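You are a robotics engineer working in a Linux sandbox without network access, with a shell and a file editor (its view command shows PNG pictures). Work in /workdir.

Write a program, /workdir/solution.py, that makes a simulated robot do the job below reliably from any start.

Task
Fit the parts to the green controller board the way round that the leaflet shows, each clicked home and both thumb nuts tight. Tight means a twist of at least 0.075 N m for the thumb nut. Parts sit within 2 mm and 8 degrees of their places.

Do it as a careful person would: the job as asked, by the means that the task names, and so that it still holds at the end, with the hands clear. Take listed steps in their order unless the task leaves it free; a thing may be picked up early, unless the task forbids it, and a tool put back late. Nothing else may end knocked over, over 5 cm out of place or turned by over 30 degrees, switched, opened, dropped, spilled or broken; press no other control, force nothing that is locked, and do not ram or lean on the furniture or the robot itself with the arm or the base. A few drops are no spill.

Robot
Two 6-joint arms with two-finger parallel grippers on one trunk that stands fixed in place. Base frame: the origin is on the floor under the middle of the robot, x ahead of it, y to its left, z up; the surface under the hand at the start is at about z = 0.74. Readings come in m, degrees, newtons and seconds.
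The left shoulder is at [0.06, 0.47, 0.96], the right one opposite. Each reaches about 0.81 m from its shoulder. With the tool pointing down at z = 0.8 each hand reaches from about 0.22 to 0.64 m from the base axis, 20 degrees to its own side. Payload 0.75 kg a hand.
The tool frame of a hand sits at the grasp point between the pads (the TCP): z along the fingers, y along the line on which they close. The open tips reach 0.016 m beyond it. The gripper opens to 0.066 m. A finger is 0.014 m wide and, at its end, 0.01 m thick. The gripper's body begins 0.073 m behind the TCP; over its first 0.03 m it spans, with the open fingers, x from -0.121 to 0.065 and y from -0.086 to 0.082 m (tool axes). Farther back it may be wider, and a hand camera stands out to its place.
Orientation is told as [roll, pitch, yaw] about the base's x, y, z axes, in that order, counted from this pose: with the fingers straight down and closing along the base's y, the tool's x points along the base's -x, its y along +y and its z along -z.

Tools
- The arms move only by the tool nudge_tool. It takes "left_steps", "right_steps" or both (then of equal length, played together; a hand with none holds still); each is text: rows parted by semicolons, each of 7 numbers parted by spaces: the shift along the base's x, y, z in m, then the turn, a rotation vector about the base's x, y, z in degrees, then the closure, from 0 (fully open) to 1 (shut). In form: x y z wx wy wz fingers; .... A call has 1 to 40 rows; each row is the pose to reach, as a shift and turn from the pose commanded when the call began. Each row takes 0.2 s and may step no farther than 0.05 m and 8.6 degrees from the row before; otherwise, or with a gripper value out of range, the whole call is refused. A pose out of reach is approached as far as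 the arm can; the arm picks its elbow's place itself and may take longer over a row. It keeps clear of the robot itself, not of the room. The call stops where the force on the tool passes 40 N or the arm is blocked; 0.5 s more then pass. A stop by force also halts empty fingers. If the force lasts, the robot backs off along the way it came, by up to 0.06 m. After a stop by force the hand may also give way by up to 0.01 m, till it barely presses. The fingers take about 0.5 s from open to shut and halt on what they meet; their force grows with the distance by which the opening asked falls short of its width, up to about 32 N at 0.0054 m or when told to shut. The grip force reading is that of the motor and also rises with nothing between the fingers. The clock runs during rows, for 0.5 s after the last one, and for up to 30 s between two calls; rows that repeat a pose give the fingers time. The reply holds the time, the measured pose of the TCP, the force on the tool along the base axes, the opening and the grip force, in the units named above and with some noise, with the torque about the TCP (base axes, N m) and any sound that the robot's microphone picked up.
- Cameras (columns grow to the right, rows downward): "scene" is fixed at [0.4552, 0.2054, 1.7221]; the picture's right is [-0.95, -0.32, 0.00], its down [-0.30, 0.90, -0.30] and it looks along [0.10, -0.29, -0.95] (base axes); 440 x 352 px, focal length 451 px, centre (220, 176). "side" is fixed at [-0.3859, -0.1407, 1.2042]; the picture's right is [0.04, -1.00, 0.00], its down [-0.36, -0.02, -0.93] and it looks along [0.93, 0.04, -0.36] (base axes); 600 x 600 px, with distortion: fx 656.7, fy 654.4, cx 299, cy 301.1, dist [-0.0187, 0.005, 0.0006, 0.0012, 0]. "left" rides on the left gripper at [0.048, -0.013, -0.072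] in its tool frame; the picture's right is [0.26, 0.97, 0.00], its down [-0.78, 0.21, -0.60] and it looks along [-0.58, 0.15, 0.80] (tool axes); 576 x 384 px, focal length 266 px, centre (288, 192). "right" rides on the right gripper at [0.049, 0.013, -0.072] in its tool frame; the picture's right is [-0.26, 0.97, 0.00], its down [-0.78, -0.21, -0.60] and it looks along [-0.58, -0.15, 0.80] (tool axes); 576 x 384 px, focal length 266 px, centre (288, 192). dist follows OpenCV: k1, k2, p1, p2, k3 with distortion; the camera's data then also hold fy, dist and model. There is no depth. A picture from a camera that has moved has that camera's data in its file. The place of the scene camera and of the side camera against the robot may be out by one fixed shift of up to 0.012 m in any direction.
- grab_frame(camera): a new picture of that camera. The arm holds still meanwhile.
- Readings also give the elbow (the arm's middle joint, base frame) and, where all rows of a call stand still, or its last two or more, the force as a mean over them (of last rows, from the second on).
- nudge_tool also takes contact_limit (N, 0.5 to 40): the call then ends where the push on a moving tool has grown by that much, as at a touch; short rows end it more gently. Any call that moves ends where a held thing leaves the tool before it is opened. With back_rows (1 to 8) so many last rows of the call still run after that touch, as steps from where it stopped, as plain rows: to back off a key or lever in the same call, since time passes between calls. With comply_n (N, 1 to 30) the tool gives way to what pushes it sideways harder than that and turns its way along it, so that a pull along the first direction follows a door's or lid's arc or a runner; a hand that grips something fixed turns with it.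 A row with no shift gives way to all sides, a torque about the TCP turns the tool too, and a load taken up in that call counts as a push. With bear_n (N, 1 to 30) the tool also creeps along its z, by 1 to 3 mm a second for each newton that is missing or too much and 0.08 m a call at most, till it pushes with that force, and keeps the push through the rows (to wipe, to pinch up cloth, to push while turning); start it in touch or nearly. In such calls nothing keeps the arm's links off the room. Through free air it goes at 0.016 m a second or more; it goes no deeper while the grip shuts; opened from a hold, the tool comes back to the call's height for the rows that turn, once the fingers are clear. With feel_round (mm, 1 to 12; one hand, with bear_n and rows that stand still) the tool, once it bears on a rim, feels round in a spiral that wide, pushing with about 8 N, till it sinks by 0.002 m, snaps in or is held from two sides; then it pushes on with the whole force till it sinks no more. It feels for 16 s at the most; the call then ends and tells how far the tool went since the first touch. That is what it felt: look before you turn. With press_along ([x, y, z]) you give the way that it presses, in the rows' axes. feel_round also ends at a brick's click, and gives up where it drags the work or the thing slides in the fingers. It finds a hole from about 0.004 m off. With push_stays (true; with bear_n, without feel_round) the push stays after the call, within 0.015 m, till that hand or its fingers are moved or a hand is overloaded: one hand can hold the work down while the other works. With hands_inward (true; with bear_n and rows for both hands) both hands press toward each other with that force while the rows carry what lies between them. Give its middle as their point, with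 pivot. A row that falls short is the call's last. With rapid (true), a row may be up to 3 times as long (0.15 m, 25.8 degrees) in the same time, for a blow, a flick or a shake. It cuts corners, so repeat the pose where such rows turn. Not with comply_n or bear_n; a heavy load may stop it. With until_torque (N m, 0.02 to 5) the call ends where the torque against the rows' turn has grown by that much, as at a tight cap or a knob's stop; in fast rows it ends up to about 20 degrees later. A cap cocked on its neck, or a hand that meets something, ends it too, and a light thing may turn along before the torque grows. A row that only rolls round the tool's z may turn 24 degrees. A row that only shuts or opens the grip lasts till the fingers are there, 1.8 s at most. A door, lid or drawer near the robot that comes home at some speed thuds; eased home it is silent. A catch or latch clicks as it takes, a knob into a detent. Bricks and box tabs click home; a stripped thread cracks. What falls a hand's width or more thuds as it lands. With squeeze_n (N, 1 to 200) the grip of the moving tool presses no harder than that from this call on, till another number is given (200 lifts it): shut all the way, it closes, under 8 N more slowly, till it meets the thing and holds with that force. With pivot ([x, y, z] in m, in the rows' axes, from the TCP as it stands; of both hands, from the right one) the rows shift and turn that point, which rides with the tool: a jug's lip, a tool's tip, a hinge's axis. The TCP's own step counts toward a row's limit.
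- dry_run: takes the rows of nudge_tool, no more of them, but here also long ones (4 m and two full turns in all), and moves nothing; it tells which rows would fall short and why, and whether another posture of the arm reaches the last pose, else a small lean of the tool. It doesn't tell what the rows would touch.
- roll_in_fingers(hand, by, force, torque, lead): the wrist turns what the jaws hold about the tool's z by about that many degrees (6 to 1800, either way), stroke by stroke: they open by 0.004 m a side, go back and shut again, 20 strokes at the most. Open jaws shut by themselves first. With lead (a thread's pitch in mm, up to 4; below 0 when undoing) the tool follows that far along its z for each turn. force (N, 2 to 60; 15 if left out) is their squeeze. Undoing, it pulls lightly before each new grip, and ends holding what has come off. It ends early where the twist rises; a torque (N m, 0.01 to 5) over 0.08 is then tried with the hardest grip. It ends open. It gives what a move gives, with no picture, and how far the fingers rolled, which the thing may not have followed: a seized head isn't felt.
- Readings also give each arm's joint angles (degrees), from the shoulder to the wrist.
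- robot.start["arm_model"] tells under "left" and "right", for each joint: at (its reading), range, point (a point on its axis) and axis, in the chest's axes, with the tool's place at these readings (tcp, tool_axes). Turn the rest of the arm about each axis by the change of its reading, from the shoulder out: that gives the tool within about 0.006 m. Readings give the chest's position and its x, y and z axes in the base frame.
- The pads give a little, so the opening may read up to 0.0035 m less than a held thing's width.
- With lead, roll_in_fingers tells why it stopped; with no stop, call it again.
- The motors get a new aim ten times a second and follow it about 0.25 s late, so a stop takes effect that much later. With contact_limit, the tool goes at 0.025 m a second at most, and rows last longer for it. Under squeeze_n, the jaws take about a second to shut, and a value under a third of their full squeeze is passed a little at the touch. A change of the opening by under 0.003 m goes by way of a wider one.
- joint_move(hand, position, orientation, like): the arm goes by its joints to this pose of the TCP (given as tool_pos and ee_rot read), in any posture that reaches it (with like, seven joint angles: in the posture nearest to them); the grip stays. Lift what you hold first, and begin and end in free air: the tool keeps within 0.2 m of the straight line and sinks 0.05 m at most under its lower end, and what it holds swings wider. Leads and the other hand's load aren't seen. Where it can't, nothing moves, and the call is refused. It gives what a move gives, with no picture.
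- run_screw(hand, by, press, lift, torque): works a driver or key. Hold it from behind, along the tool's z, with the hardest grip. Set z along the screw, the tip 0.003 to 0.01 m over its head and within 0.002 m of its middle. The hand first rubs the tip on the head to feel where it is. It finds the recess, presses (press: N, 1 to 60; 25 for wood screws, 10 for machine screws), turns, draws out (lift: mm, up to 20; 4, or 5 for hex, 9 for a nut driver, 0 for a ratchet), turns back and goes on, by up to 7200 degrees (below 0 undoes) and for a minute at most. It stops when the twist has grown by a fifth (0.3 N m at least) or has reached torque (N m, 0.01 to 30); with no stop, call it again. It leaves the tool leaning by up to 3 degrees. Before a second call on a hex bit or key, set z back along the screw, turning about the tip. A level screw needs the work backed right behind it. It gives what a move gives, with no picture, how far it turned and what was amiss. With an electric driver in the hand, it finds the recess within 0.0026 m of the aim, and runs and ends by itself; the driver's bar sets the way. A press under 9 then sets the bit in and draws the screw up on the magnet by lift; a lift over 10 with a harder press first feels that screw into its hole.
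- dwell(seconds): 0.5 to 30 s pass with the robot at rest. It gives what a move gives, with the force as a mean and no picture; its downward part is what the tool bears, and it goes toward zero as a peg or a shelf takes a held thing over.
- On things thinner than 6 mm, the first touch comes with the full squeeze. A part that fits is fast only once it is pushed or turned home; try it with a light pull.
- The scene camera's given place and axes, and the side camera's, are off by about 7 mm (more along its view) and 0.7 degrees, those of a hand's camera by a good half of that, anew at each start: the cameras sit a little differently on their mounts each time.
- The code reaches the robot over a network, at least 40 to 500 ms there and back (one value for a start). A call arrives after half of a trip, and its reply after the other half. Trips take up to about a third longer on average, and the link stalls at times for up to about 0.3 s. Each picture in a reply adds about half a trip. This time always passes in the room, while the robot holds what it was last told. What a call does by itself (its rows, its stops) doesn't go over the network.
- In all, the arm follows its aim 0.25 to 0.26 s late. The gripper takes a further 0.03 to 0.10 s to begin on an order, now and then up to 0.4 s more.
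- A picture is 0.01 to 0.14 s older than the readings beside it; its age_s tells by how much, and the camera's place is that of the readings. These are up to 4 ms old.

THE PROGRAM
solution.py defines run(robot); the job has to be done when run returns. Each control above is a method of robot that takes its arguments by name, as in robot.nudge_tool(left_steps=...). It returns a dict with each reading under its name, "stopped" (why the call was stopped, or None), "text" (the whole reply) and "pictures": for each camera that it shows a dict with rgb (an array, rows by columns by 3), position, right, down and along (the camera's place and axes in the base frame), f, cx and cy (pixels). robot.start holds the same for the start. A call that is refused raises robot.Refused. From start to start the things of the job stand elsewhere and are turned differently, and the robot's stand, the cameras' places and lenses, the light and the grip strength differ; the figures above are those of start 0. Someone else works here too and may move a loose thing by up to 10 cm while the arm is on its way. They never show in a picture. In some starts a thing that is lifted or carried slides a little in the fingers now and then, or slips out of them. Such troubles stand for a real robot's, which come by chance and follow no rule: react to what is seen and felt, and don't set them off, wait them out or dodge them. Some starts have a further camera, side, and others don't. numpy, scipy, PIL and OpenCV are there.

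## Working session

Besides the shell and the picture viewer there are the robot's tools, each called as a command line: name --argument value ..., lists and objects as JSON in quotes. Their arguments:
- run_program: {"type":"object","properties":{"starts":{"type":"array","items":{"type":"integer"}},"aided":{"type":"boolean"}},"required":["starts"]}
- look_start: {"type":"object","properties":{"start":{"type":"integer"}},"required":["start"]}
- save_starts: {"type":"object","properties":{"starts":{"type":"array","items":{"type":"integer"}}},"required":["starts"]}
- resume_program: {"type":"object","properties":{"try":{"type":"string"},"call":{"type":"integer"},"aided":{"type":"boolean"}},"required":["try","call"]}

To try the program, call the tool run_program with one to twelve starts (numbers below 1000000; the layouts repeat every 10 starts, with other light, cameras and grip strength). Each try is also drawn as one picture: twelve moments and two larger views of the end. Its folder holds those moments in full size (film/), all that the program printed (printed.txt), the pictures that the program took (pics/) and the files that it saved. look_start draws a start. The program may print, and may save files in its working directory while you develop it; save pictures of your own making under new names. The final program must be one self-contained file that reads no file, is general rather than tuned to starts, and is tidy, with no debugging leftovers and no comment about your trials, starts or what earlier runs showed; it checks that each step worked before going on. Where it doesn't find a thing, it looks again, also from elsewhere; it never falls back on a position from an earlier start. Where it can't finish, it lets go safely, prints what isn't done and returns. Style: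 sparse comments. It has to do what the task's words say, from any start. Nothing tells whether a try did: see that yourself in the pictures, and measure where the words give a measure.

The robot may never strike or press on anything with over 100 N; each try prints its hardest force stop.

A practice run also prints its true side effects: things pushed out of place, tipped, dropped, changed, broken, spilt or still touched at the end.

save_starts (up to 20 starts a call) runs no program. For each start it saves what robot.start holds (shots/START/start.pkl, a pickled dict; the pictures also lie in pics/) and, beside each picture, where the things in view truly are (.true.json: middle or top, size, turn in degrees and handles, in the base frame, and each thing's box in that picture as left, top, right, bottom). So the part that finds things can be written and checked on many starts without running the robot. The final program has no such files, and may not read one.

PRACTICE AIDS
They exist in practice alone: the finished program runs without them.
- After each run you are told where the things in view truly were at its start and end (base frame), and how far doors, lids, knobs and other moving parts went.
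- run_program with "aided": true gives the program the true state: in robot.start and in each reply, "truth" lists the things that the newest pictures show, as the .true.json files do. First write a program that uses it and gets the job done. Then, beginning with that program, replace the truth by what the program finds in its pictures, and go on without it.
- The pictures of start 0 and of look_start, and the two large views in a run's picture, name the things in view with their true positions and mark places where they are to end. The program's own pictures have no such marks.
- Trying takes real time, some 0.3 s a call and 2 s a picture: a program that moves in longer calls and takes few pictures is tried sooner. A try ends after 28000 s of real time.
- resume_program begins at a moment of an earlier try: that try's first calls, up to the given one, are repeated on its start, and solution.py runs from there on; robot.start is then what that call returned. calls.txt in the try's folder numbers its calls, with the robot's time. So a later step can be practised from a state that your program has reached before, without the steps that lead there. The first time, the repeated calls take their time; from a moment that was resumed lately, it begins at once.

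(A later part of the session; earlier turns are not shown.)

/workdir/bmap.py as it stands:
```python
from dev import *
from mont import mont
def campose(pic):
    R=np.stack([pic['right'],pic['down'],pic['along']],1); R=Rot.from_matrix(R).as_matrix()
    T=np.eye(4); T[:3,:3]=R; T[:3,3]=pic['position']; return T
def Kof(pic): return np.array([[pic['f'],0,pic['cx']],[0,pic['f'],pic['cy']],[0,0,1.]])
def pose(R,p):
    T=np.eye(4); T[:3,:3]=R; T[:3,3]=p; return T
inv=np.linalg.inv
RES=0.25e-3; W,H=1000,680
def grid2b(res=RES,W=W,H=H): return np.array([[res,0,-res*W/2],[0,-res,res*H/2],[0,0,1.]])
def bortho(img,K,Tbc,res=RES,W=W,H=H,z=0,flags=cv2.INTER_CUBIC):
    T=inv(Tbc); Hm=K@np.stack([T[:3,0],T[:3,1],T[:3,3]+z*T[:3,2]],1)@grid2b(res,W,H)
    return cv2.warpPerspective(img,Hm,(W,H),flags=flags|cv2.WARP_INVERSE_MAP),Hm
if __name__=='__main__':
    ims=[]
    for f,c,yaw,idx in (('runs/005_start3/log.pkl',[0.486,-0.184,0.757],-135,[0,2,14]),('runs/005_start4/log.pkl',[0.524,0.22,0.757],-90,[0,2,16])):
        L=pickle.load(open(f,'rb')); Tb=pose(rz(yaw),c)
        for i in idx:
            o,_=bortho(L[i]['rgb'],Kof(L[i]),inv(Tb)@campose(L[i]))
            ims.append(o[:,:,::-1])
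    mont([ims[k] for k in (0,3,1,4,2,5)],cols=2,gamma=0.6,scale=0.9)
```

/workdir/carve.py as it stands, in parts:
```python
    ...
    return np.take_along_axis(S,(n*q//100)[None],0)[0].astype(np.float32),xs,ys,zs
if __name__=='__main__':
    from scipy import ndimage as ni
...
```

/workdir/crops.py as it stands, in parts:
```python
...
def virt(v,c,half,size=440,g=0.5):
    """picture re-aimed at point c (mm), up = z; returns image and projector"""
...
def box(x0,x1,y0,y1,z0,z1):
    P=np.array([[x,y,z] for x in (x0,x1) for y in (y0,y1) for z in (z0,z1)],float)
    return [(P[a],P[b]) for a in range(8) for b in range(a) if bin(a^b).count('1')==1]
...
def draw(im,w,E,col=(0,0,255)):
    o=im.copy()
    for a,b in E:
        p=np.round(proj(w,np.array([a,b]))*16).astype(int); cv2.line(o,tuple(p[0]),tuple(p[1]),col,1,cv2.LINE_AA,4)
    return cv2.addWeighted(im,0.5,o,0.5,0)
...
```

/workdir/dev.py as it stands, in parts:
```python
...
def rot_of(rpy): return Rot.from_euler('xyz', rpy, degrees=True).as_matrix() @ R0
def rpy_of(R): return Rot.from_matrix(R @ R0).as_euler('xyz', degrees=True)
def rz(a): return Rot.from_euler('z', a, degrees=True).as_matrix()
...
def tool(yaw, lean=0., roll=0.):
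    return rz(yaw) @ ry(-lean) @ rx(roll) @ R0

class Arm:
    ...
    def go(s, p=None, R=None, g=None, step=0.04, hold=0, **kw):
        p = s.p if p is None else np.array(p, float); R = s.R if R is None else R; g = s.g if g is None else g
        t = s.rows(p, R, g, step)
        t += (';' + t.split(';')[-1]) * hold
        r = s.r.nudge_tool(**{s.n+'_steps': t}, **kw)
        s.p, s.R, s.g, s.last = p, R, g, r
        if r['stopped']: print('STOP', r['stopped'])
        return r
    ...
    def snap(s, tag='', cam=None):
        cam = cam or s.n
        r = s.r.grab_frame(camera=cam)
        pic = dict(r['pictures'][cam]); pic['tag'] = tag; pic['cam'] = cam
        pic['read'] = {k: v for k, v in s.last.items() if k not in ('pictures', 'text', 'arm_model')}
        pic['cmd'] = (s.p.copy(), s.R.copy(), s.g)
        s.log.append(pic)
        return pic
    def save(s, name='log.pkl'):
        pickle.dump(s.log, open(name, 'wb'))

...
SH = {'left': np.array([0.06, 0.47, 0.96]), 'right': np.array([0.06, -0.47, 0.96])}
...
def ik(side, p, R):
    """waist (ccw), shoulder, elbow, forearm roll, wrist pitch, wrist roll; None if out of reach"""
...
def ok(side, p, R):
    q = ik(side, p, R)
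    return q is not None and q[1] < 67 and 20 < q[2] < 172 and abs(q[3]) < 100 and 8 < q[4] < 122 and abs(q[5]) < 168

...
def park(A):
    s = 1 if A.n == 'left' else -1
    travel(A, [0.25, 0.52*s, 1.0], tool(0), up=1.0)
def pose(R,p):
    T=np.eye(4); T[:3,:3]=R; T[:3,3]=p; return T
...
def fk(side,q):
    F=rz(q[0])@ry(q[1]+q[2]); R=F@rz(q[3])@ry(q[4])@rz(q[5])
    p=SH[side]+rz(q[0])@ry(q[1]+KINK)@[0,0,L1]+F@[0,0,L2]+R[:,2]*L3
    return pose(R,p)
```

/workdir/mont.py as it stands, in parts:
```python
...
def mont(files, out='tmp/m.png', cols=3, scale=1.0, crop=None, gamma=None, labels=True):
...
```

run_program --starts '[9]'

```text
start 9: the program ran to its end; ended at 93 s after 70 calls; force stops 0; side effects: none; picture: runs/008_start9/film.png
truly, at the start (base frame, m): driver module middle [0.552, 0.095, 0.751], turned 176.0 degrees; driver module middle [0.393, -0.105, 0.751], turned 28.0 degrees; driver module middle [0.407, -0.04, 0.751], turned 172.0 degrees; plug-in relay middle [0.37, -0.263, 0.755], turned -21.0 degrees; plug-in relay middle [0.564, -0.058, 0.755], turned -117.0 degrees; processor module middle [0.613, 0.089, 0.747], turned -128.0 degrees; radio module middle [0.309, -0.073, 0.751], turned 27.0 degrees; wide terminal block middle [0.406, -0.181, 0.751], turned -114.0 degrees; narrow terminal block middle [0.396, 0.018, 0.751], turned -106.0 degrees; cartridge fuse middle [0.324, -0.185, 0.751], turned -41.0 degrees; display module middle [0.513, 0.016, 0.748], turned 132.0 degrees; thumb nut middle [0.452, -0.328, 0.746], turned 53.0 degrees; thumb nut middle [0.44, -0.136, 0.746], turned -133.0 degrees; push-on knob middle [0.352, -0.306, 0.748], turned 166.0 degrees; controller leaflet middle [0.705, -0.347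, 0.873], turned -138.0 degrees
truly, at the end (base frame, m): driver module middle [0.552, 0.095, 0.751], turned 176.0 degrees; driver module middle [0.393, -0.105, 0.751], turned 28.0 degrees; driver module middle [0.407, -0.04, 0.751], turned 172.0 degrees; plug-in relay middle [0.37, -0.263, 0.755], turned -21.0 degrees; plug-in relay middle [0.564, -0.058, 0.755], turned -117.0 degrees; processor module middle [0.613, 0.089, 0.747], turned -128.0 degrees; radio module middle [0.309, -0.073, 0.751], turned 27.0 degrees; wide terminal block middle [0.406, -0.181, 0.751], turned -114.0 degrees; narrow terminal block middle [0.396, 0.018, 0.751], turned -106.0 degrees; cartridge fuse middle [0.324, -0.185, 0.751], turned -41.0 degrees; display module middle [0.513, 0.016, 0.748], turned 132.0 degrees; thumb nut middle [0.452, -0.328, 0.746], turned 53.0 degrees; thumb nut middle [0.44, -0.136, 0.746], turned -133.0 degrees; push-on knob middle [0.352, -0.306, 0.748], turned 166.0 degrees; controller leaflet middle [0.705, -0.347, 0.873], turned -138.0 degrees
```

```bash
cd /workdir; python3 -c "
from dev import *; import glob
D=pickle.load(open(sorted(glob.glob('runs/*/fr.pkl'))[-1],'rb'))
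np.set_printoptions(precision=2,suppress=True,linewidth=200,floatmode='fixed',sign=' ')
for a,b in zip(D,D[1:]):
    print('%-6s %.1f'%(b[0],b[2]-a[2]),b[4]-a[4],'err',b[4]-b[3],np.round((np.array(b[8])-fk('right',b[3])[:3,3])*1000,1))
"
```

```text
zero   1.1 [-0.02  0.01  0.10 -0.00 -0.11 -0.02] err [ 0.22  0.23 -0.11 -0.21  0.28  0.30] [-1.10  0.80 -1.40]
zero   1.1 [-0.00  0.05 -0.02  0.00  0.07 -0.00] err [ 0.22  0.28 -0.13 -0.21  0.35  0.29] [-1.30  0.70 -1.70]
zero   1.1 [-0.02  0.02  0.06 -0.00 -0.09 -0.02] err [ 0.19  0.30 -0.07 -0.21  0.26  0.27] [-1.30  0.50 -2.20]
zero   1.1 [-0.01 -0.00  0.06 -0.00 -0.06 -0.01] err [ 0.19  0.30 -0.00 -0.21  0.20  0.26] [-1.40  0.40 -2.50]
zero   1.1 [-0.03  0.04 -0.03  0.00  0.09  0.07] err [ 0.16  0.34 -0.03 -0.21  0.29  0.33] [-1.50  0.10 -2.70]
zero   1.2 [-0.01 -0.00  0.06 -0.00 -0.06 -0.01] err [ 0.15  0.34  0.03 -0.21  0.23  0.33] [-1.60  0.00 -3.00]
zero   1.0 [-0.01 -0.01  0.06 -0.00 -0.05 -0.01] err [ 0.14  0.33  0.09 -0.21  0.18  0.32] [-1.70 -0.10 -3.20]
zero   1.2 [-0.01  0.02 -0.02  0.00  0.10 -0.01] err [ 0.13  0.36  0.07 -0.21  0.28  0.31] [-1.90 -0.30 -3.30]
zero5  1.9 [-0.01  0.01  0.07 -0.00 -0.08 -0.01] err [ 0.12  0.36  0.14 -0.21  0.20  0.30] [-2.00 -0.40 -3.70]
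zero5  1.9 [-0.04  0.02  0.03 -0.00 -0.05 -0.04] err [ 0.08  0.38  0.16 -0.21  0.15  0.26] [-1.90 -0.70 -4.00]
zero5  1.9 [-0.01  0.06 -0.05  0.00  0.08 -0.01] err [ 0.08  0.45  0.12 -0.21  0.24  0.25] [-2.00 -0.80 -4.30]
zero5  1.9 [ 0.03  0.02  0.08  0.00 -0.11  0.03] err [ 0.11  0.47  0.20 -0.21  0.13  0.28] [-2.20 -0.60 -4.90]
w      1.1 [ 0.00 -0.00  0.04 -0.00 -0.04  0.00] err [ 0.06  0.47  0.24 -0.21  0.09  0.29] [-2.10 -1.00 -5.10]
w      1.1 [ 0.00  0.05 -0.07  0.00  0.12  0.00] err [ 0.01  0.52  0.17 -0.21  0.21  0.29] [-2.10 -1.40 -5.20]
w      1.1 [ 0.02  0.00  0.03  0.00 -0.04  0.02] err [-0.02  0.53  0.21 -0.21  0.17  0.31] [-2.00 -1.60 -5.40]
w      1.1 [-0.01  0.03 -0.07 -0.00  0.04 -0.01] err [-0.08  0.55  0.14 -0.21  0.21  0.30] [-1.70 -2.00 -5.30]
w      1.2 [ 0.13  0.02  0.03  0.00 -0.05  0.03] err [ 0.00  0.57  0.17 -0.21  0.16  0.33] [-1.90 -1.40 -5.60]
w      1.1 [ 0.02 -0.04  0.09  0.10 -0.15 -0.32] err [-0.03  0.53  0.26 -0.11  0.01  0.01] [-1.90 -1.30 -5.70]
w      1.1 [ 0.02  0.01 -0.02 -0.00  0.01 -0.08] err [-0.06  0.54  0.24 -0.11  0.02 -0.07] [-1.70 -1.50 -5.70]
w      1.1 [-0.03  0.01 -0.00  0.11 -0.01 -0.07] err [-0.14  0.56  0.24 -0.00  0.01 -0.14] [-1.60 -1.80 -5.80]
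w      1.2 [ 0.00  0.01  0.01 -0.00 -0.02  0.00] err [-0.19  0.56  0.25 -0.00 -0.01 -0.14] [-1.40 -2.20 -5.90]
w      1.1 [ 0.05  0.02 -0.01  0.00 -0.01  0.05] err [-0.19  0.58  0.24 -0.00 -0.02 -0.09] [-1.40 -2.20 -6.00]
w      1.1 [ 0.02  0.00  0.03  0.00 -0.04  0.02] err [-0.22  0.58  0.27 -0.00 -0.06 -0.07] [-1.40 -2.50 -6.20]
w      1.1 [ 0.01  0.01 -0.00  0.00 -0.01  0.01] err [-0.26  0.60  0.27 -0.00 -0.07 -0.06] [-1.20 -2.80 -6.30]
w      1.1 [ 0.05  0.03 -0.04 -0.00  0.00 -0.05] err [-0.27  0.63  0.23 -0.00 -0.06 -0.12] [-1.10 -2.80 -6.40]
w      1.1 [ 0.05  0.01 -0.01  0.00  0.01  0.05] err [-0.27  0.64  0.22 -0.00 -0.06 -0.07] [-1.00 -2.80 -6.40]
p      1.1 [ 0.05  0.01 -0.01  0.00  0.01  0.05] err [-0.22  0.65  0.20 -0.00 -0.15 -0.02] [-0.80 -2.20 -6.40]
p      1.2 [ 0.04  0.10 -0.29 -0.11  0.59  0.08] err [-0.17  0.74 -0.08 -0.11  0.34  0.06] [-1.10 -2.30 -5.80]
p      1.1 [ 0.02  0.03 -0.05  0.00  0.02  0.02] err [-0.16  0.77 -0.13 -0.11  0.26  0.08] [-0.60 -2.00 -5.80]
p      1.1 [ 0.01  0.01 -0.01  0.00  0.00  0.01] err [-0.14  0.78 -0.15 -0.11  0.17  0.09] [-0.30 -1.80 -5.80]
p      1.1 [ 0.04  0.06 -0.06  0.00  0.00  0.04] err [-0.10  0.84 -0.20 -0.11  0.07  0.13] [ 0.10 -1.30 -6.00]
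p      1.1 [ 0.02 -0.05  0.14  0.00 -0.10  0.02] err [-0.09  0.79 -0.06 -0.10 -0.13  0.15] [ 0.00 -1.10 -6.30]
p      1.1 [ 0.04 -0.02  0.10  0.00  0.12  0.04] err [-0.05  0.77  0.04 -0.10 -0.11  0.19] [-0.60 -1.00 -6.60]
p      1.1 [ 0.02  0.04 -0.06  0.00  0.13  0.02] err [-0.03  0.81 -0.02 -0.10 -0.08  0.21] [-0.50 -0.80 -6.60]
p      1.1 [ 0.00 -0.00  0.04  0.00 -0.04  0.00] err [-0.02  0.81  0.02 -0.10 -0.23  0.21] [-0.30 -0.70 -6.80]
p      1.1 [-0.00 -0.03  0.09 -0.00 -0.06 -0.00] err [-0.03  0.78  0.11 -0.10 -0.39  0.21] [-0.20 -0.60 -7.00]
p      1.1 [ 0.01  0.00  0.00  0.00  0.30  0.01] err [-0.02  0.78  0.11 -0.10 -0.19  0.22] [-0.80 -0.80 -7.00]
p      1.2 [ 0.01  0.04 -0.04  0.00  0.11  0.01] err [-0.01  0.82  0.06 -0.10 -0.19  0.23] [-0.70 -0.70 -7.10]
p      1.1 [ 0.00  0.01  0.01 -0.00 -0.02  0.00] err [-0.01  0.83  0.07 -0.10 -0.30  0.23] [-0.40 -0.60 -7.30]
p      1.1 [ 0.02  0.04 -0.02 -0.10  0.28  0.05] err [ 0.01  0.87  0.05 -0.20 -0.12  0.28] [-0.80 -0.90 -7.50]
d1     1.1 [ 0.00 -0.01  0.04  0.00 -0.03  0.00] err [ 0.01  0.79  0.01 -0.20  0.00  0.29] [-0.90 -0.90 -6.60]
d1     1.2 [ 0.01  0.06 -0.07 -0.00  0.12 -0.09] err [ 0.02  0.77 -0.14 -0.21  0.27  0.19] [-1.00 -0.90 -5.70]
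d1     1.1 [ 0.00 -0.01  0.04  0.00 -0.03  0.00] err [ 0.02  0.68 -0.18 -0.21  0.40  0.20] [-1.10 -0.90 -4.80]
d1     1.1 [ 0.01  0.03 -0.03  0.00  0.00  0.01] err [ 0.03  0.64 -0.29 -0.21  0.55  0.20] [-1.00 -0.80 -3.90]
d1     1.1 [-0.01  0.03  0.00 -0.00 -0.13 -0.00] err [ 0.03  0.60 -0.37 -0.21  0.57  0.20] [-0.60 -0.70 -3.20]
d1     1.1 [ 0.01  0.02  0.03 -0.00 -0.25  0.01] err [ 0.03  0.54 -0.41 -0.21  0.48  0.21] [-0.00 -0.40 -2.50]
d1     1.1 [ 0.02  0.02  0.05  0.00 -0.07  0.02] err [ 0.05  0.48 -0.44 -0.21  0.56  0.22] [-0.10 -0.30 -1.90]
d1     1.1 [ 0.02  0.15  0.11  0.00 -0.26  0.02] err [ 0.07  0.56 -0.41 -0.21  0.45  0.25] [-0.10 -0.10 -2.70]
d1     1.1 [-0.02  0.17 -0.04 -0.00 -0.03 -0.02] err [ 0.06  0.65 -0.52 -0.21  0.57  0.23] [-0.00 -0.20 -2.90]
d1     1.2 [-0.01 -0.05  0.20 -0.00 -0.36 -0.01] err [ 0.05  0.52 -0.39 -0.21  0.37  0.22] [ 0.20 -0.20 -2.50]
d3slow 2.1 [ 0.02  0.19  0.34 -0.00 -0.53  0.02] err [ 0.06  0.47 -0.26 -0.21  0.29  0.24] [-0.20 -0.20 -2.70]
d3slow 2.1 [ 0.00  0.31  0.01 -0.00 -0.33  0.00] err [ 0.07  0.55 -0.46 -0.21  0.41  0.25] [ 0.30 -0.00 -2.40]
d3slow 2.1 [ 0.01  0.22  0.01 -0.00 -0.23  0.01] err [ 0.08  0.52 -0.65 -0.21  0.62  0.26] [ 0.60  0.20 -1.30]
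d3slow 2.2 [ 0.01  0.11  0.58 -0.00 -0.79  0.01] err [ 0.08  0.39 -0.26 -0.21  0.28  0.27] [-0.10 -0.00 -2.00]
d3slow 2.1 [-0.04  0.34  0.01 -0.00 -0.35 -0.03] err [ 0.05  0.47 -0.44 -0.21  0.37  0.23] [ 0.50 -0.10 -1.90]
d3slow 2.1 [ 0.04  0.30 -0.00  0.00 -0.20  0.04] err [ 0.09  0.52 -0.63 -0.21  0.61  0.28] [ 0.50  0.30 -1.40]
d3cl   1.1 [-0.02  0.26  0.15 -0.00 -0.41 -0.01] err [ 0.08  0.52 -0.65 -0.21  0.63  0.26] [ 0.60  0.20 -1.30]
d3cl   1.2 [ 0.01  0.18  0.25 -0.00 -0.53  0.01] err [ 0.09  0.44 -0.57 -0.21  0.54  0.28] [ 0.60  0.30 -1.00]
d3cl   1.1 [ 0.02  0.11  0.40 -0.00 -0.51  0.02] err [ 0.11  0.28 -0.34 -0.21  0.46  0.30] [-0.20  0.20 -0.80]
d3cl   1.1 [ 0.00  0.31  0.22 -0.00 -0.53  0.01] err [ 0.11  0.32 -0.28 -0.21  0.36  0.31] [-0.30  0.20 -1.40]
d3cl   1.1 [-0.03  0.48  0.01 -0.00 -0.18 -0.03] err [ 0.08  0.53 -0.43 -0.22  0.60  0.28] [-0.60 -0.20 -2.40]
d3cl   1.1 [ 0.02  0.26 -0.05 -0.00 -0.41  0.03] err [ 0.11  0.51 -0.62 -0.22  0.61  0.30] [ 0.40  0.40 -1.40]
d3hold 1.9 [-0.01  0.25  0.32 -0.00 -0.67 -0.00] err [ 0.10  0.48 -0.45 -0.22  0.37  0.30] [ 0.30  0.30 -2.00]
d3hold 1.9 [ 0.00  0.37  0.07 -0.00 -0.34  0.01] err [ 0.10  0.57 -0.51 -0.22  0.45  0.30] [ 0.20  0.30 -2.40]
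d3hold 1.9 [-0.00  0.14  0.15 -0.00 -0.29 -0.00] err [ 0.10  0.42 -0.49 -0.22  0.57  0.30] [-0.00  0.20 -1.30]
d3hold 2.0 [-0.01  0.35  0.07 -0.00 -0.43 -0.01] err [ 0.09  0.49 -0.54 -0.22  0.56  0.30] [ 0.20  0.20 -1.60]
d3hold 1.9 [-0.01  0.39  0.16 -0.00 -0.55 -0.01] err [ 0.08  0.58 -0.50 -0.22  0.42  0.29] [ 0.20  0.10 -2.60]
d3hold 2.0 [-0.01  0.33  0.12 -0.00 -0.35 -0.01] err [ 0.07  0.61 -0.49 -0.22  0.48  0.28] [-0.10 -0.10 -2.90]
```

```bash
cd /workdir; for r in runs/005_start4 runs/005_start3 runs/007_start7 runs/008_start9; do echo $r; stat -c '%y %n' $r/solution.py $r/*.pkl $r/calls.txt $r/film.png | cut -c12-19,36-; done
cat > solution.py <<'EOF'
import sys; sys.path.insert(0,'/workdir')
from dev import *
def safe_go(A,p,R,g=None):
    """approach from above and inside so that the shoulder ends moving down"""
    p=np.array(p,float); hi=p+[0,0,0.045]
    if np.linalg.norm(p[:2]-A.p[:2])>0.02 or np.trace(R@A.R.T)<2.9:
        A.last=A.r.nudge_tool(**{A.n+'_steps':'0 0 0.03 0 0 0 %f;0 0 0.06 0 0 0 %f'%(A.g,A.g)})
        A.last=A.r.joint_move(hand=A.n,position=list(hi+[0,0,0.02]),orientation=list(rpy_of(R))); A.p,A.R=hi+[0,0,0.02],R
    A.go(p,R,g,step=0.025)
def run(robot):
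    left = robot.start['left_tool_pos'][1] > 0.2
    A = Arm(robot,'left' if left else 'right'); B = Arm(robot,'right' if left else 'left')
    park(B); seen=set()
    things=sorted([t for t in robot.start['truth'] if 'size' in t and t['size'][0]<0.1],key=lambda t:abs(np.hypot(*(np.array(t['centre'])-SH[A.n])[:2])-0.42))
    try:
      for t in things:
        c=np.array(t['centre']); v=(c-SH[A.n])[:2]; az=np.degrees(np.arctan2(v[1],v[0]))
        if t['name'] in seen or np.hypot(*v)>0.56: continue
        seen.add(t['name'])
        for dy,lean,ahead,z in ((0,0,0.04,0.80),(0,35,0.015,0.805),(-80,20,0.02,0.80),(80,20,0.02,0.80),(160,10,0.01,0.80),(-150,0,0.0,0.80)):
            R=tool(az+dy,lean); p=c+rz(az+dy)@[ahead,0,0]; p[2]=z+(0.0 if t['name']!='plug-in relay' else 0.005)
            if not ok(A.n,p,R) or not ok(A.n,p+[0,0,0.065],R) or (dy in (160,-150) and p[0]<0.33): continue
            safe_go(A,p,R); A.snap(t['name'])['truth']=t
    finally: A.save()
EOF
```

```text
runs/005_start4
08:49:11 runs/005_start4/solution.py
08:51:02 runs/005_start4/log.pkl
00:00:00 runs/005_start4/calls.txt
00:00:00 runs/005_start4/film.png
runs/005_start3
08:49:17 runs/005_start3/solution.py
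08:50:59 runs/005_start3/log.pkl
00:00:00 runs/005_start3/calls.txt
00:00:00 runs/005_start3/film.png
runs/007_start7
09:12:59 runs/007_start7/solution.py
09:15:16 runs/007_start7/fr.pkl
00:00:00 runs/007_start7/calls.txt
00:00:00 runs/007_start7/film.png
runs/008_start9
09:16:21 runs/008_start9/solution.py
09:17:31 runs/008_start9/fr.pkl
00:00:00 runs/008_start9/calls.txt
00:00:00 runs/008_start9/film.png
```

run_program --starts '[4,3]' --aided true

```text
start 4: the program ran to its end; ended at 242 s after 189 calls; force stops 0; side effects: none; picture: runs/009_start4/film.png
truly, at the start (base frame, m): driver module middle [0.318, 0.096, 0.751], turned -118.0 degrees; driver module middle [0.33, 0.391, 0.751], turned -133.0 degrees; driver module middle [0.319, 0.344, 0.751], turned -28.0 degrees; plug-in relay middle [0.53, -0.057, 0.755], turned 58.0 degrees; plug-in relay middle [0.298, 0.139, 0.755], turned -89.0 degrees; processor module middle [0.509, 0.485, 0.747], turned 77.0 degrees; radio module middle [0.388, 0.323, 0.751], turned -112.0 degrees; wide terminal block middle [0.421, 0.377, 0.751], turned 121.0 degrees; narrow terminal block middle [0.424, 0.449, 0.751], turned 81.0 degrees; cartridge fuse middle [0.406, 0.274, 0.751], turned -26.0 degrees; display module middle [0.382, 0.022, 0.748], turned -146.0 degrees; thumb nut middle [0.368, 0.156, 0.746], turned 97.0 degrees; thumb nut middle [0.361, 0.277, 0.746], turned 177.0 degrees; push-on knob middle [0.395, 0.113, 0.748], turned -9.0 degrees; brown mailer left inner wall middle [0.385, -0.264, 0.741], turned to -0.0 degrees (shut 90.0, open 0.0); brown mailer left wall top middle [0.385, -0.293, 0.741], turned to -0.0 degrees (shut 90.0, open 0.0)
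truly, at the end (base frame, m): driver module middle [0.318, 0.096, 0.751], turned -118.0 degrees; driver module middle [0.33, 0.391, 0.751], turned -133.0 degrees; driver module middle [0.319, 0.344, 0.751], turned -28.0 degrees; plug-in relay middle [0.53, -0.057, 0.755], turned 58.0 degrees; plug-in relay middle [0.298, 0.139, 0.755], turned -89.0 degrees; processor module middle [0.509, 0.485, 0.747], turned 77.0 degrees; radio module middle [0.388, 0.323, 0.751], turned -112.0 degrees; wide terminal block middle [0.421, 0.377, 0.751], turned 121.0 degrees; narrow terminal block middle [0.424, 0.449, 0.751], turned 81.0 degrees; cartridge fuse middle [0.406, 0.274, 0.751], turned -26.0 degrees; display module middle [0.382, 0.022, 0.748], turned -146.0 degrees; thumb nut middle [0.368, 0.156, 0.746], turned 97.0 degrees; thumb nut middle [0.361, 0.277, 0.746], turned 177.0 degrees; push-on knob middle [0.395, 0.113, 0.748], turned -9.0 degrees; brown mailer right front ear middle [0.314, -0.522, 0.741], turned to -0.0 degrees (shut 90.0, open 0.0); brown mailer front wall middle [0.312, -0.428, 0.741], turned to 0.0 degrees (shut 90.0, open 0.0)
truly, parts that move: brown mailer left inner wall turns from 90 (shut) to 0 (open) degrees: -0 at the start, -0 to -0 on the way, -0 at the end; brown mailer left wall top turns from 90 (shut) to 0 (open) degrees: -0 at the start, -0 to -0 on the way, -0 at the end; brown mailer right front ear turns from 90 (shut) to 0 (open) degrees: -0 at the start, -0 to -0 on the way, -0 at the end; brown mailer front wall turns from 90 (shut) to 0 (open) degrees: 0 at the start, 0 to 0 on the way, 0 at the end

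start 3: the program crashed; ended at 43 s after 35 calls; force stops 0; side effects: none; picture: runs/009_start3/film.png
truly, at the start (base frame, m): driver module middle [0.516, 0.002, 0.751], turned -172.0 degrees; driver module middle [0.365, -0.158, 0.751], turned 116.0 degrees; driver module middle [0.51, 0.122, 0.751], turned -176.0 degrees; plug-in relay middle [0.31, -0.084, 0.755], turned -23.0 degrees; plug-in relay middle [0.193, -0.32, 0.755], turned -32.0 degrees; processor module middle [0.651, -0.075, 0.747], turned 86.0 degrees; radio module middle [0.274, -0.293, 0.751], turned -55.0 degrees; wide terminal block middle [0.345, -0.254, 0.751], turned -11.0 degrees; narrow terminal block middle [0.303, -0.171, 0.751], turned 22.0 degrees; cartridge fuse middle [0.262, -0.16, 0.751], turned 163.0 degrees; display module middle [0.421, -0.071, 0.748], turned -129.0 degrees; thumb nut middle [0.252, -0.26, 0.746], turned -27.0 degrees; thumb nut middle [0.397, -0.027, 0.746], turned -155.0 degrees; push-on knob middle [0.21, -0.13, 0.748], turned -39.0 degrees; controller leaflet middle [0.563, -0.387, 0.873], turned -144.0 degrees; mailer leaflet middle [0.204, -0.809, 0.873], turned -135.0 degrees
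truly, at the end (base frame, m): driver module middle [0.516, 0.002, 0.751], turned -172.0 degrees; driver module middle [0.365, -0.158, 0.751], turned 116.0 degrees; driver module middle [0.51, 0.122, 0.751], turned -176.0 degrees; plug-in relay middle [0.31, -0.084, 0.755], turned -23.0 degrees; processor module middle [0.651, -0.075, 0.747], turned 86.0 degrees; radio module middle [0.274, -0.293, 0.751], turned -55.0 degrees; wide terminal block middle [0.345, -0.254, 0.751], turned -11.0 degrees; narrow terminal block middle [0.303, -0.171, 0.751], turned 22.0 degrees; cartridge fuse middle [0.262, -0.16, 0.751], turned 163.0 degrees; display module middle [0.421, -0.071, 0.748], turned -129.0 degrees; thumb nut middle [0.252, -0.26, 0.746], turned -27.0 degrees; thumb nut middle [0.397, -0.027, 0.746], turned -155.0 degrees; push-on knob middle [0.21, -0.13, 0.748], turned -39.0 degrees; controller leaflet middle [0.563, -0.387, 0.873], turned -144.0 degrees
OFF [0.25 0.52 1.  ] [ 0.3538 -0.0016  1.0017] dth: 0.066
right_finger_force: 0.0
right_joint angles: [-0.1, -3.9, 0.0, 99.2, 0.0, 85.4, -0.3]
right_elbow: [0.0977, -0.4681, 1.263]
left joints allow a turn about the tool's z of: [230.0, -110.0]
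chest position: [-0.0, 0.0001, 0.9598]
chest axes: [[1.0, 0.0, 0.0], [0.0, 1.0, 0.0], [0.0, 0.0, 1.0]]
Traceback (most recent call last):
  File "solution.py", line 23, in run
    safe_go(A,p,R); A.snap(t['name'])['truth']=t
    ~~~~~~~^^^^^^^
  File "solution.py", line 8, in safe_go
    A.last=A.r.joint_move(hand=A.n,position=list(hi+[0,0,0.02]),orientation=list(rpy_of(R))); A.p,A.R=hi+[0,0,0.02],R
           ~~~~~~~~~~~~~~^^^^^^^^^^^^^^^^^^^^^^^^^^^^^^^^^^^^^^^^^^^^^^^^^^^^^^^^^^^^^^^^^^^
Refused: it found no way there; nothing moved
```

```bash
cd /workdir; for r in runs/009_start4 runs/009_start3; do echo $r; stat -c '%y %n' $r/solution.py $r/*.pkl $r/calls.txt $r/film.png | cut -c12-19,36-; done
```

```text
runs/009_start4
09:18:19 runs/009_start4/solution.py
09:22:24 runs/009_start4/log.pkl
00:00:00 runs/009_start4/calls.txt
00:00:00 runs/009_start4/film.png
runs/009_start3
09:18:21 runs/009_start3/solution.py
09:19:10 runs/009_start3/log.pkl
00:00:00 runs/009_start3/calls.txt
00:00:00 runs/009_start3/film.png
```

```bash
cd /workdir
cat > calib.py <<'EOF'
from crops import *
from scipy.optimize import least_squares
def calib(vs,side):
    Tt=[pose(rot_of(v['pic']['read'][side+'_ee_rot']),v['pic']['read'][side+'_tool_pos']) for v in vs]
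    he=np.mean([inv(T)@campose(v['pic']) for T,v in zip(Tt,vs)],0); he[:3,:3]=Rot.from_matrix(he[:3,:3]).as_matrix()
    Q=[]
    for v in vs:
        T=campose(v['pic'])@inv(he); Q.append(ik(side,T[:3,3],T[:3,:3]))
    def res(x):
        Tb=pose(rz(x[0]),x[1:4]); dh=pose(Rot.from_rotvec(x[4:7],degrees=True).as_matrix(),x[7:10]/1000); out=[]
        for v,q in zip(vs,Q):
            true=Tb@v['T']; pred=fk(side,q+x[10:16])@he@dh
            out.append(np.r_[(true[:3,3]-pred[:3,3])*1000,Rot.from_matrix(true[:3,:3]@pred[:3,:3].T).as_rotvec(degrees=True)*3])
        return np.array(out)
    x=np.zeros(16); x[0]=-135 if side=='right' else -90; x[1:4]=np.mean([v['pic']['position'] for v in vs],0); x[3]=0.76
    r=least_squares(lambda x:np.r_[res(x).ravel(),x[4:7]*.5,x[7:10]*.05,x[10:]*0.1],x,loss='soft_l1'); x=r.x
    np.set_printoptions(precision=4,suppress=True,linewidth=200); print(x,res(x).std(0)); print(he)
    dh=pose(Rot.from_rotvec(x[4:7],degrees=True).as_matrix(),x[7:10]/1000)
    def f(pic):
        T=campose(pic)@inv(he); return fk(side,ik(side,T[:3,3],T[:3,:3])+x[10:16])@he@dh
    return f
if __name__=='__main__':
    VV=pickle.load(open('tmp/bviews2.pkl','rb'))
    calib([v for v in VV if v['run']=='005_start3'],'right')
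    f=calib([v for v in VV if v['run']=='005_start4'],'left')
    PV={}
    for p in pickle.load(open('runs/009_start4/log.pkl','rb')):
        t=p['truth']; Tp=pose(rz(t['yaw']),[*t['centre'][:2],0.74])
        PV.setdefault(t['name'],[]).append(dict(pic=p,K=Kof(p),T=inv(Tp)@f(p),size=np.array(t['size'])*1000))
    pickle.dump(PV,open('tmp/pviews.pkl','wb'))
    print({k:len(v) for k,v in PV.items()})
EOF
python3 calib.py; cat > pshow.py <<'EOF'
from crops import *
def pshow(PV,names,size=300,wire=None,g=0.6,n=6):
    ims=[]
    for k in names:
        for j in range(n):
            if j>=len(PV[k]): ims.append(np.zeros((size,size,3),np.uint8)); continue
            v=PV[k][j]; s=v['size']
            im,w,d,el,az=virt(v,(0,0,s[2]/2),np.linalg.norm(s)*0.56,size,g)
            E=wire[k] if wire else box(-s[0]/2,s[0]/2,-s[1]/2,s[1]/2,0,s[2])+[(np.zeros(3),np.array([s[0]*0.7,0,0]))]
            im=draw(im,w,E); cv2.putText(im,f'{j} d{d:.0f} el{el:.0f} az{az:.0f}',(3,12),0,0.45,(0,0,160),1); ims.append(im)
    mont(ims,cols=n)
if __name__=='__main__':
    PV=pickle.load(open('tmp/pviews.pkl','rb'))
    pshow(PV,[k for k in PV if any(a in k for a in sys.argv[1:])])
EOF
python3 pshow.py driver relay proc radio display
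```

```text
[-133.9228    0.465    -0.1811    0.7626   -0.5232    0.0492   -0.0799   -3.1612    3.153     6.833    -0.0004   -0.327     0.4716    3.2246    1.5077   -3.1494] [0.1653 0.1562 0.1744 0.1858 0.1598 0.1518]
[[-0.2551 -0.776  -0.5769  0.0483]
 [ 0.9669 -0.2051 -0.1517  0.0128]
 [-0.0006 -0.5965  0.8026 -0.0729]
 [ 0.      0.      0.      1.    ]]
[-89.4416   0.5267   0.2089   0.762   -0.048   -0.0227   0.1128  -2.4348   1.3945  -1.5787   0.1495   0.0795   0.0419   1.4015  -0.3779   2.1185] [0.1734 0.3351 0.3003 0.1596 0.1711 0.1132]
[[ 0.2565 -0.7755 -0.577   0.0483]
 [ 0.9665  0.2059  0.153  -0.0125]
 [ 0.0001 -0.5969  0.8023 -0.0728]
 [ 0.      0.      0.      1.    ]]
{'plug-in relay': 3, 'thumb nut': 5, 'cartridge fuse': 5, 'processor module': 5, 'driver module': 3, 'wide terminal block': 5, 'narrow terminal block': 5, 'radio module': 5, 'push-on knob': 5, 'display module': 6}
```

View /workdir/tmp/m.png

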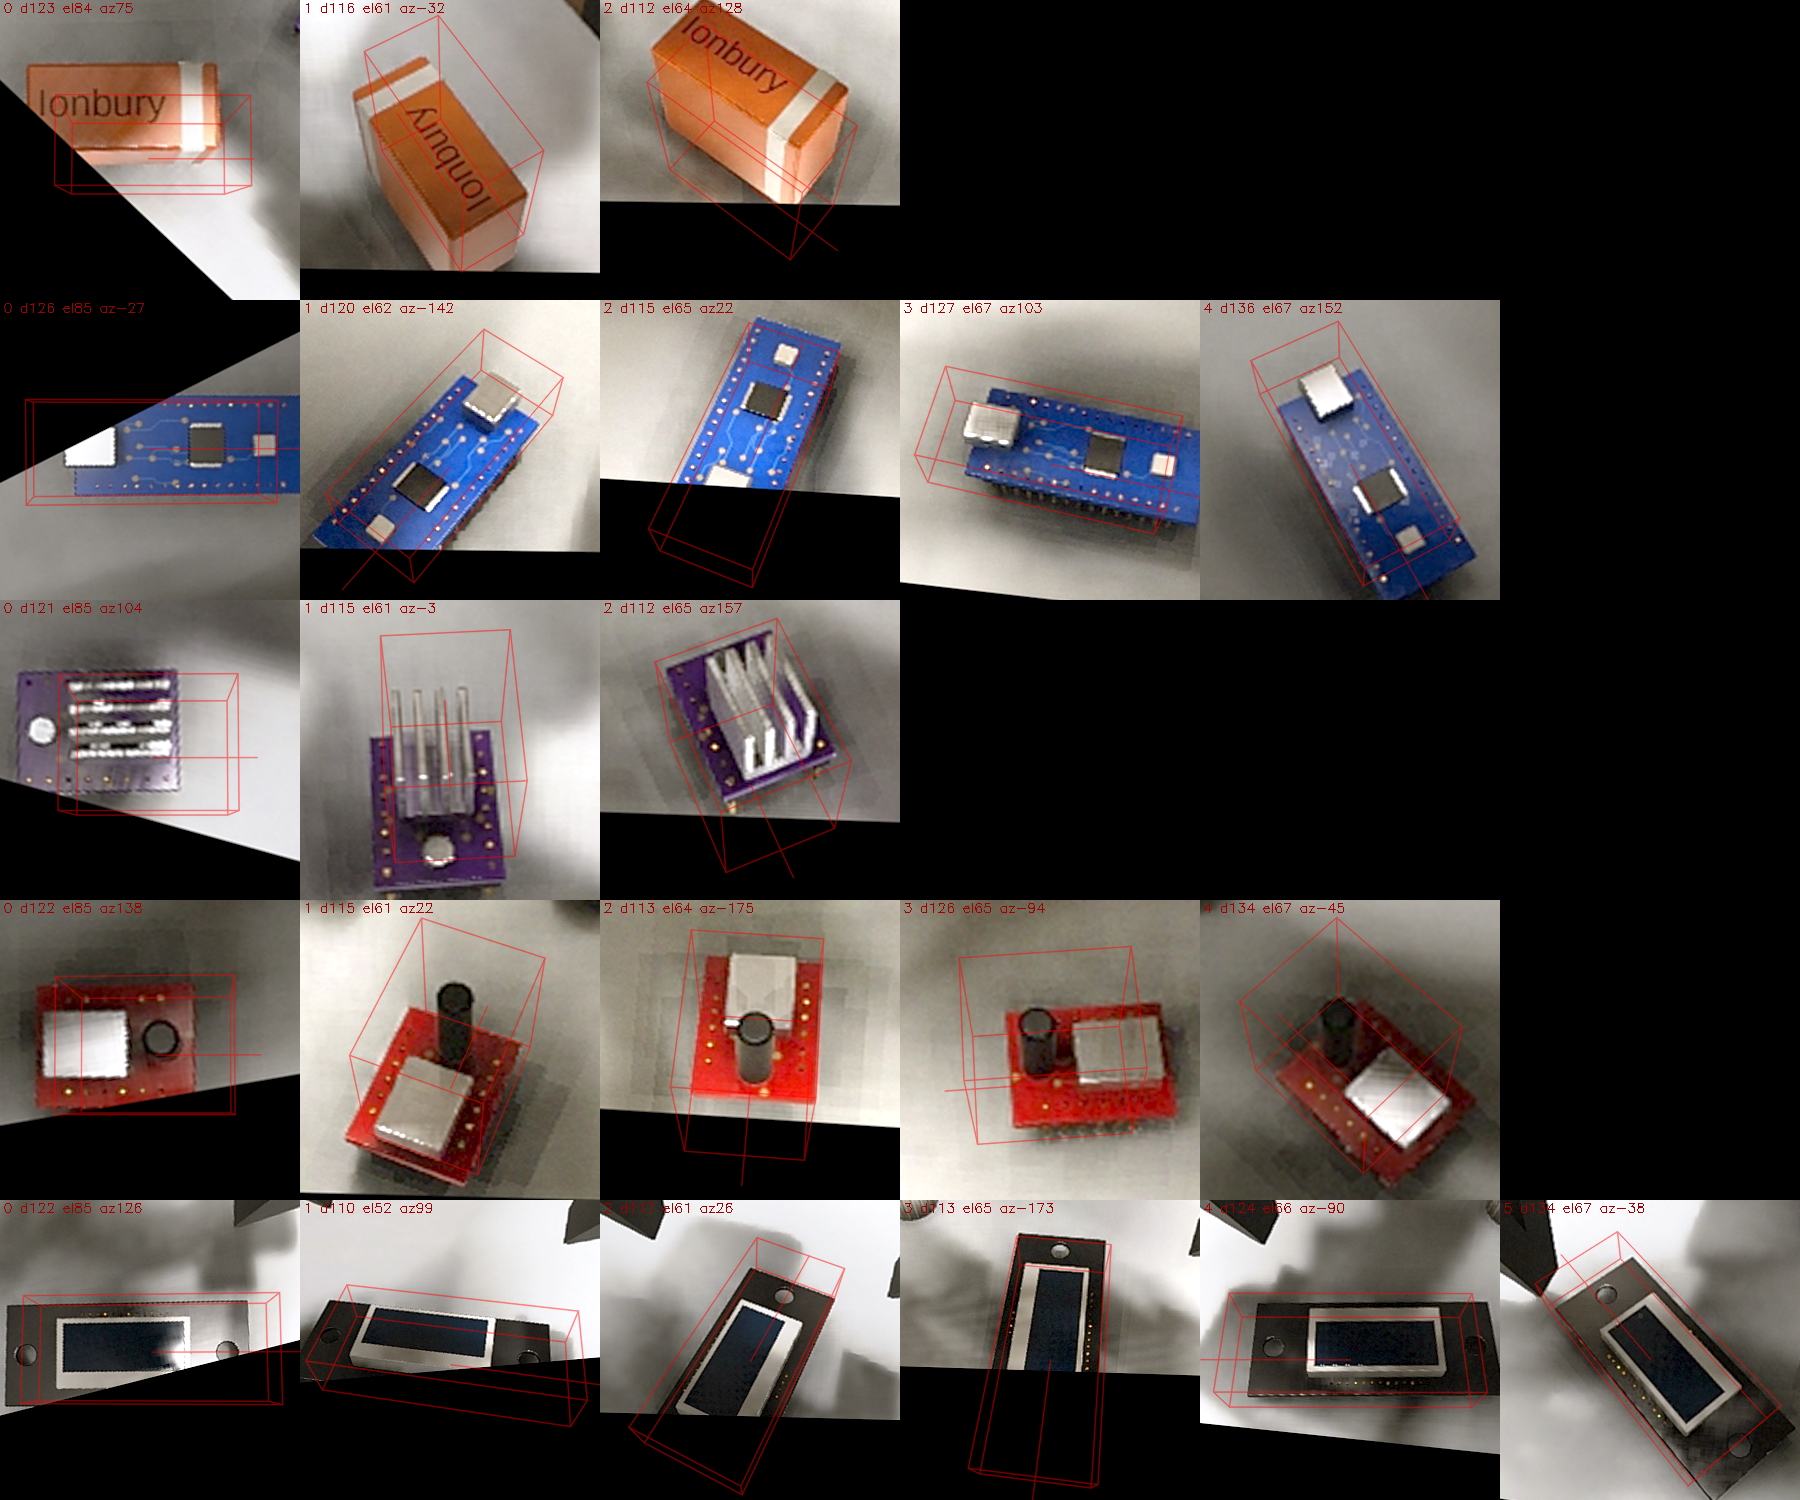

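```bash
cd /workdir; python3 - <<'EOF'
from pshow import *
PV=pickle.load(open('tmp/pviews.pkl','rb'))
G=pose(np.eye(3),SH['left'])@pose(rz(-0.72),[0,0,0])@pose(np.eye(3),-SH['left'])
for k in PV:
    for v in PV[k]:
        t=v['pic']['truth']; Tp=pose(rz(t['yaw']),[*t['centre'][:2],0.74]); v['T']=inv(Tp)@G@Tp@v['T']
pickle.dump(PV,open('tmp/pviews2.pkl','wb'))
pshow(PV,[k for k in PV if any(a in k for a in ('nut','fuse','term','knob'))],n=5,size=330)
EOF
```

```text
(no output)
```

View /workdir/tmp/m.png

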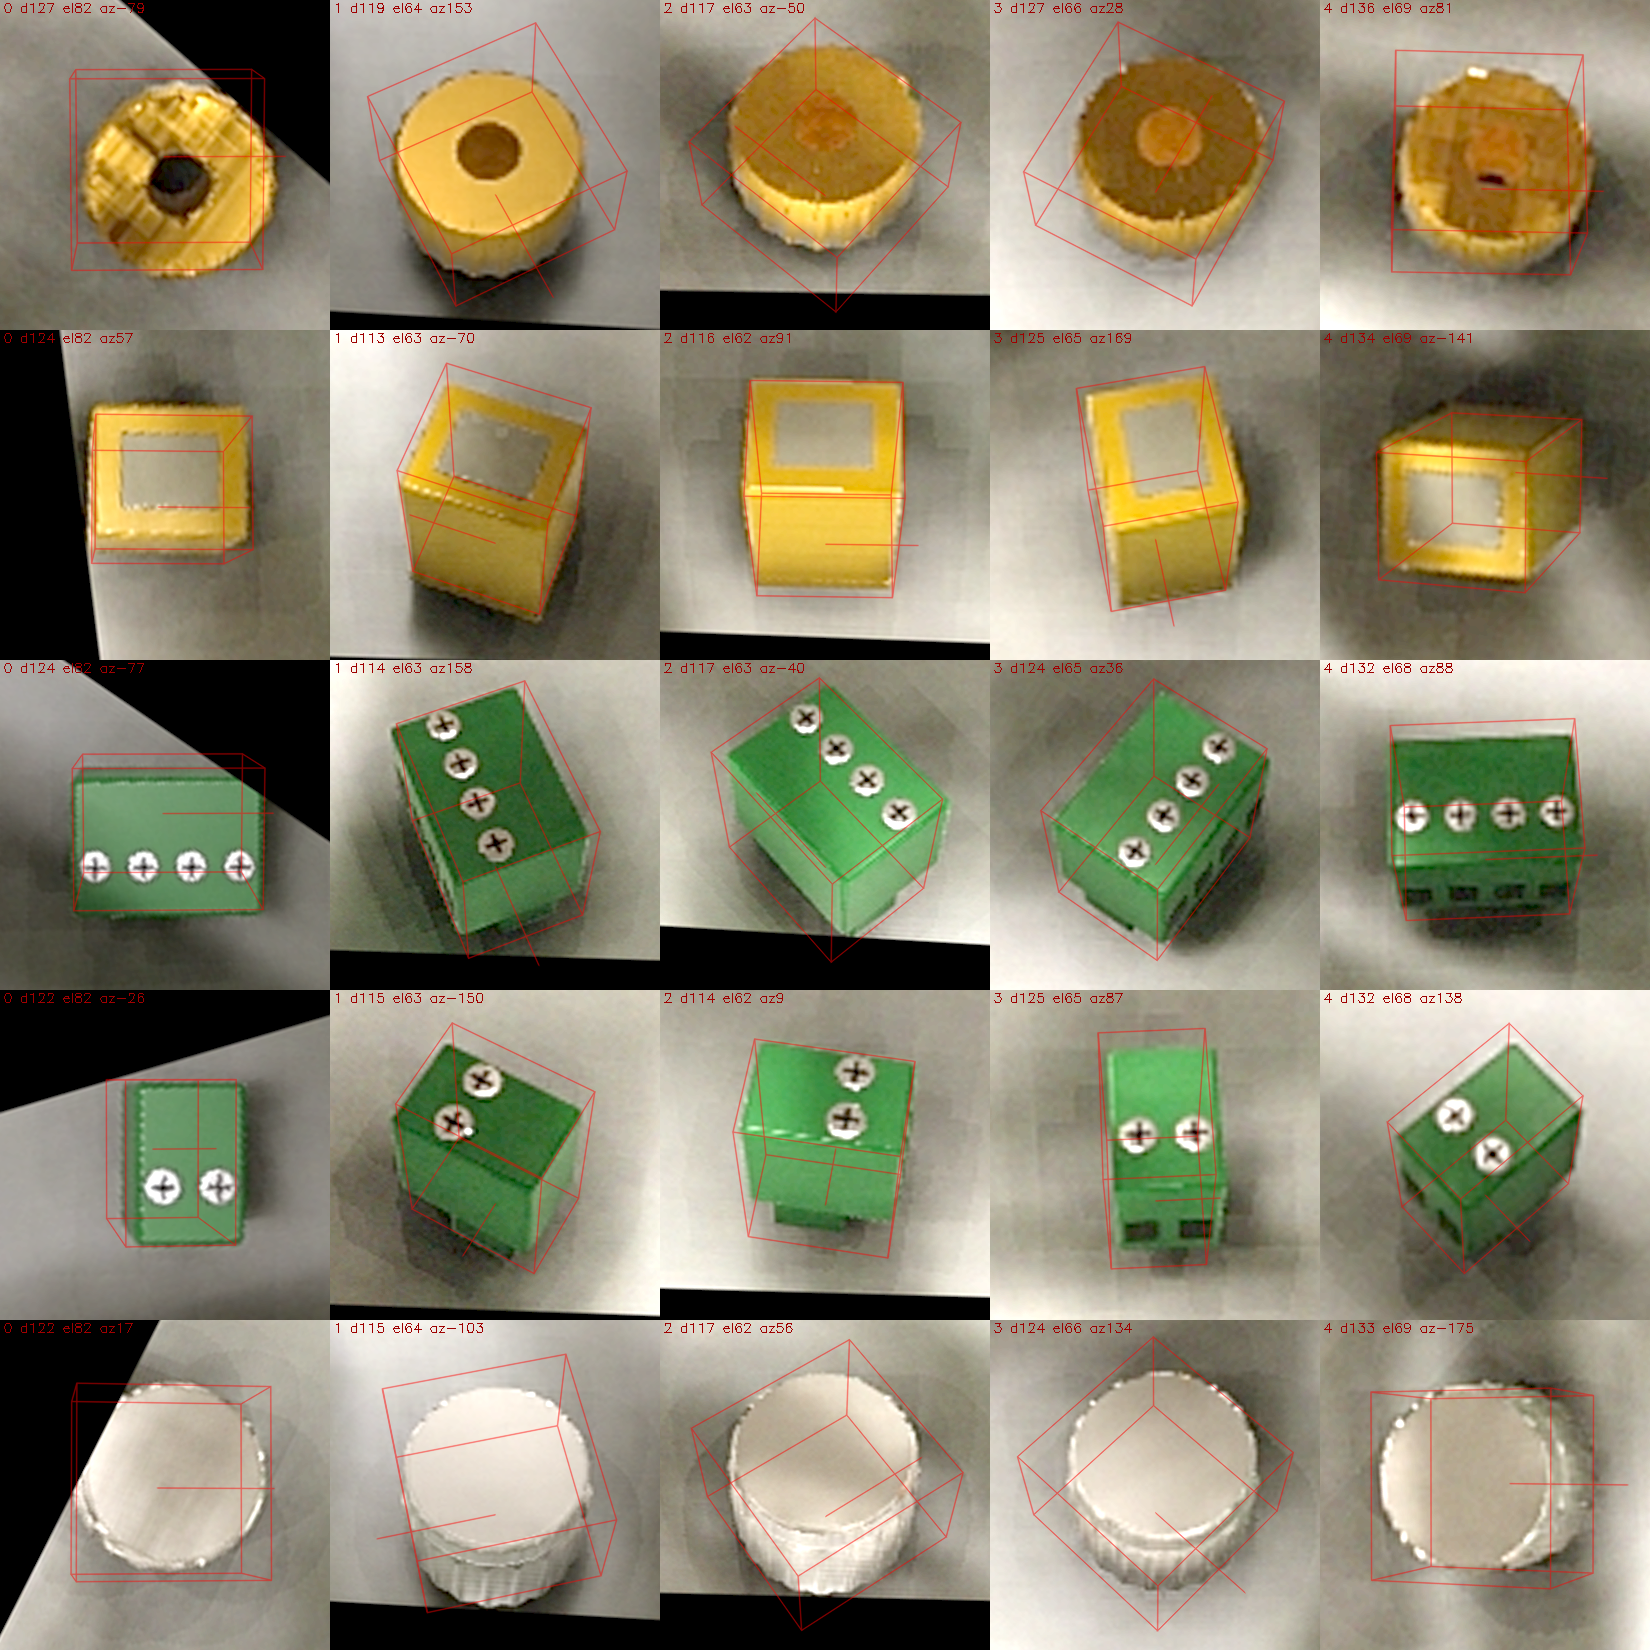

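```bash
cd /workdir; python3 - <<'EOF'
from crops import *
ims=[]
for side in ('right','left'):
    S=[]
    for s in range(20):
        st=pickle.load(open(f'shots/{s}/start.pkl','rb')); p=st['pictures'][side]
        he=inv(pose(rot_of(st[side+'_ee_rot']),st[side+'_tool_pos']))@campose(p); S.append(np.r_[he[:3,3]*1000,Rot.from_matrix(he[:3,:3]).as_rotvec(degrees=True),p['f'],st[side+'_gripper_width']*1000])
        if side=='right' and s<12:
            im=p['rgb'][:,:,::-1]; im=(255*(im/np.percentile(im,99)).clip(0,1)**0.5).astype(np.uint8)
            k=2; im=cv2.resize(im,None,fx=k,fy=k,interpolation=cv2.INTER_CUBIC); K=Kof(p).copy(); K[:2]*=k; K[:2,2]+=(k-1)/2
            im=draw(im,dict(T=he,K=K),box(-7,7,33,37,0,16)+box(-7,7,-37,-33,0,16))
            ims.append(im[130:450,300:880])
    S=np.array(S); np.set_printoptions(precision=2,suppress=True); print(side,S.mean(0),S.std(0))
mont(ims,cols=3)
EOF
```

```text
right [ 48.32  12.74 -72.7  -25.71 -33.35 100.78 266.5   65.97] [0.25 0.21 0.4  0.05 0.07 0.04 0.   0.12]
left [ 48.05 -12.75 -72.84 -31.17 -23.97  72.42 266.5   66.05] [0.5  0.64 0.18 0.05 0.05 0.04 0.   0.14]
```

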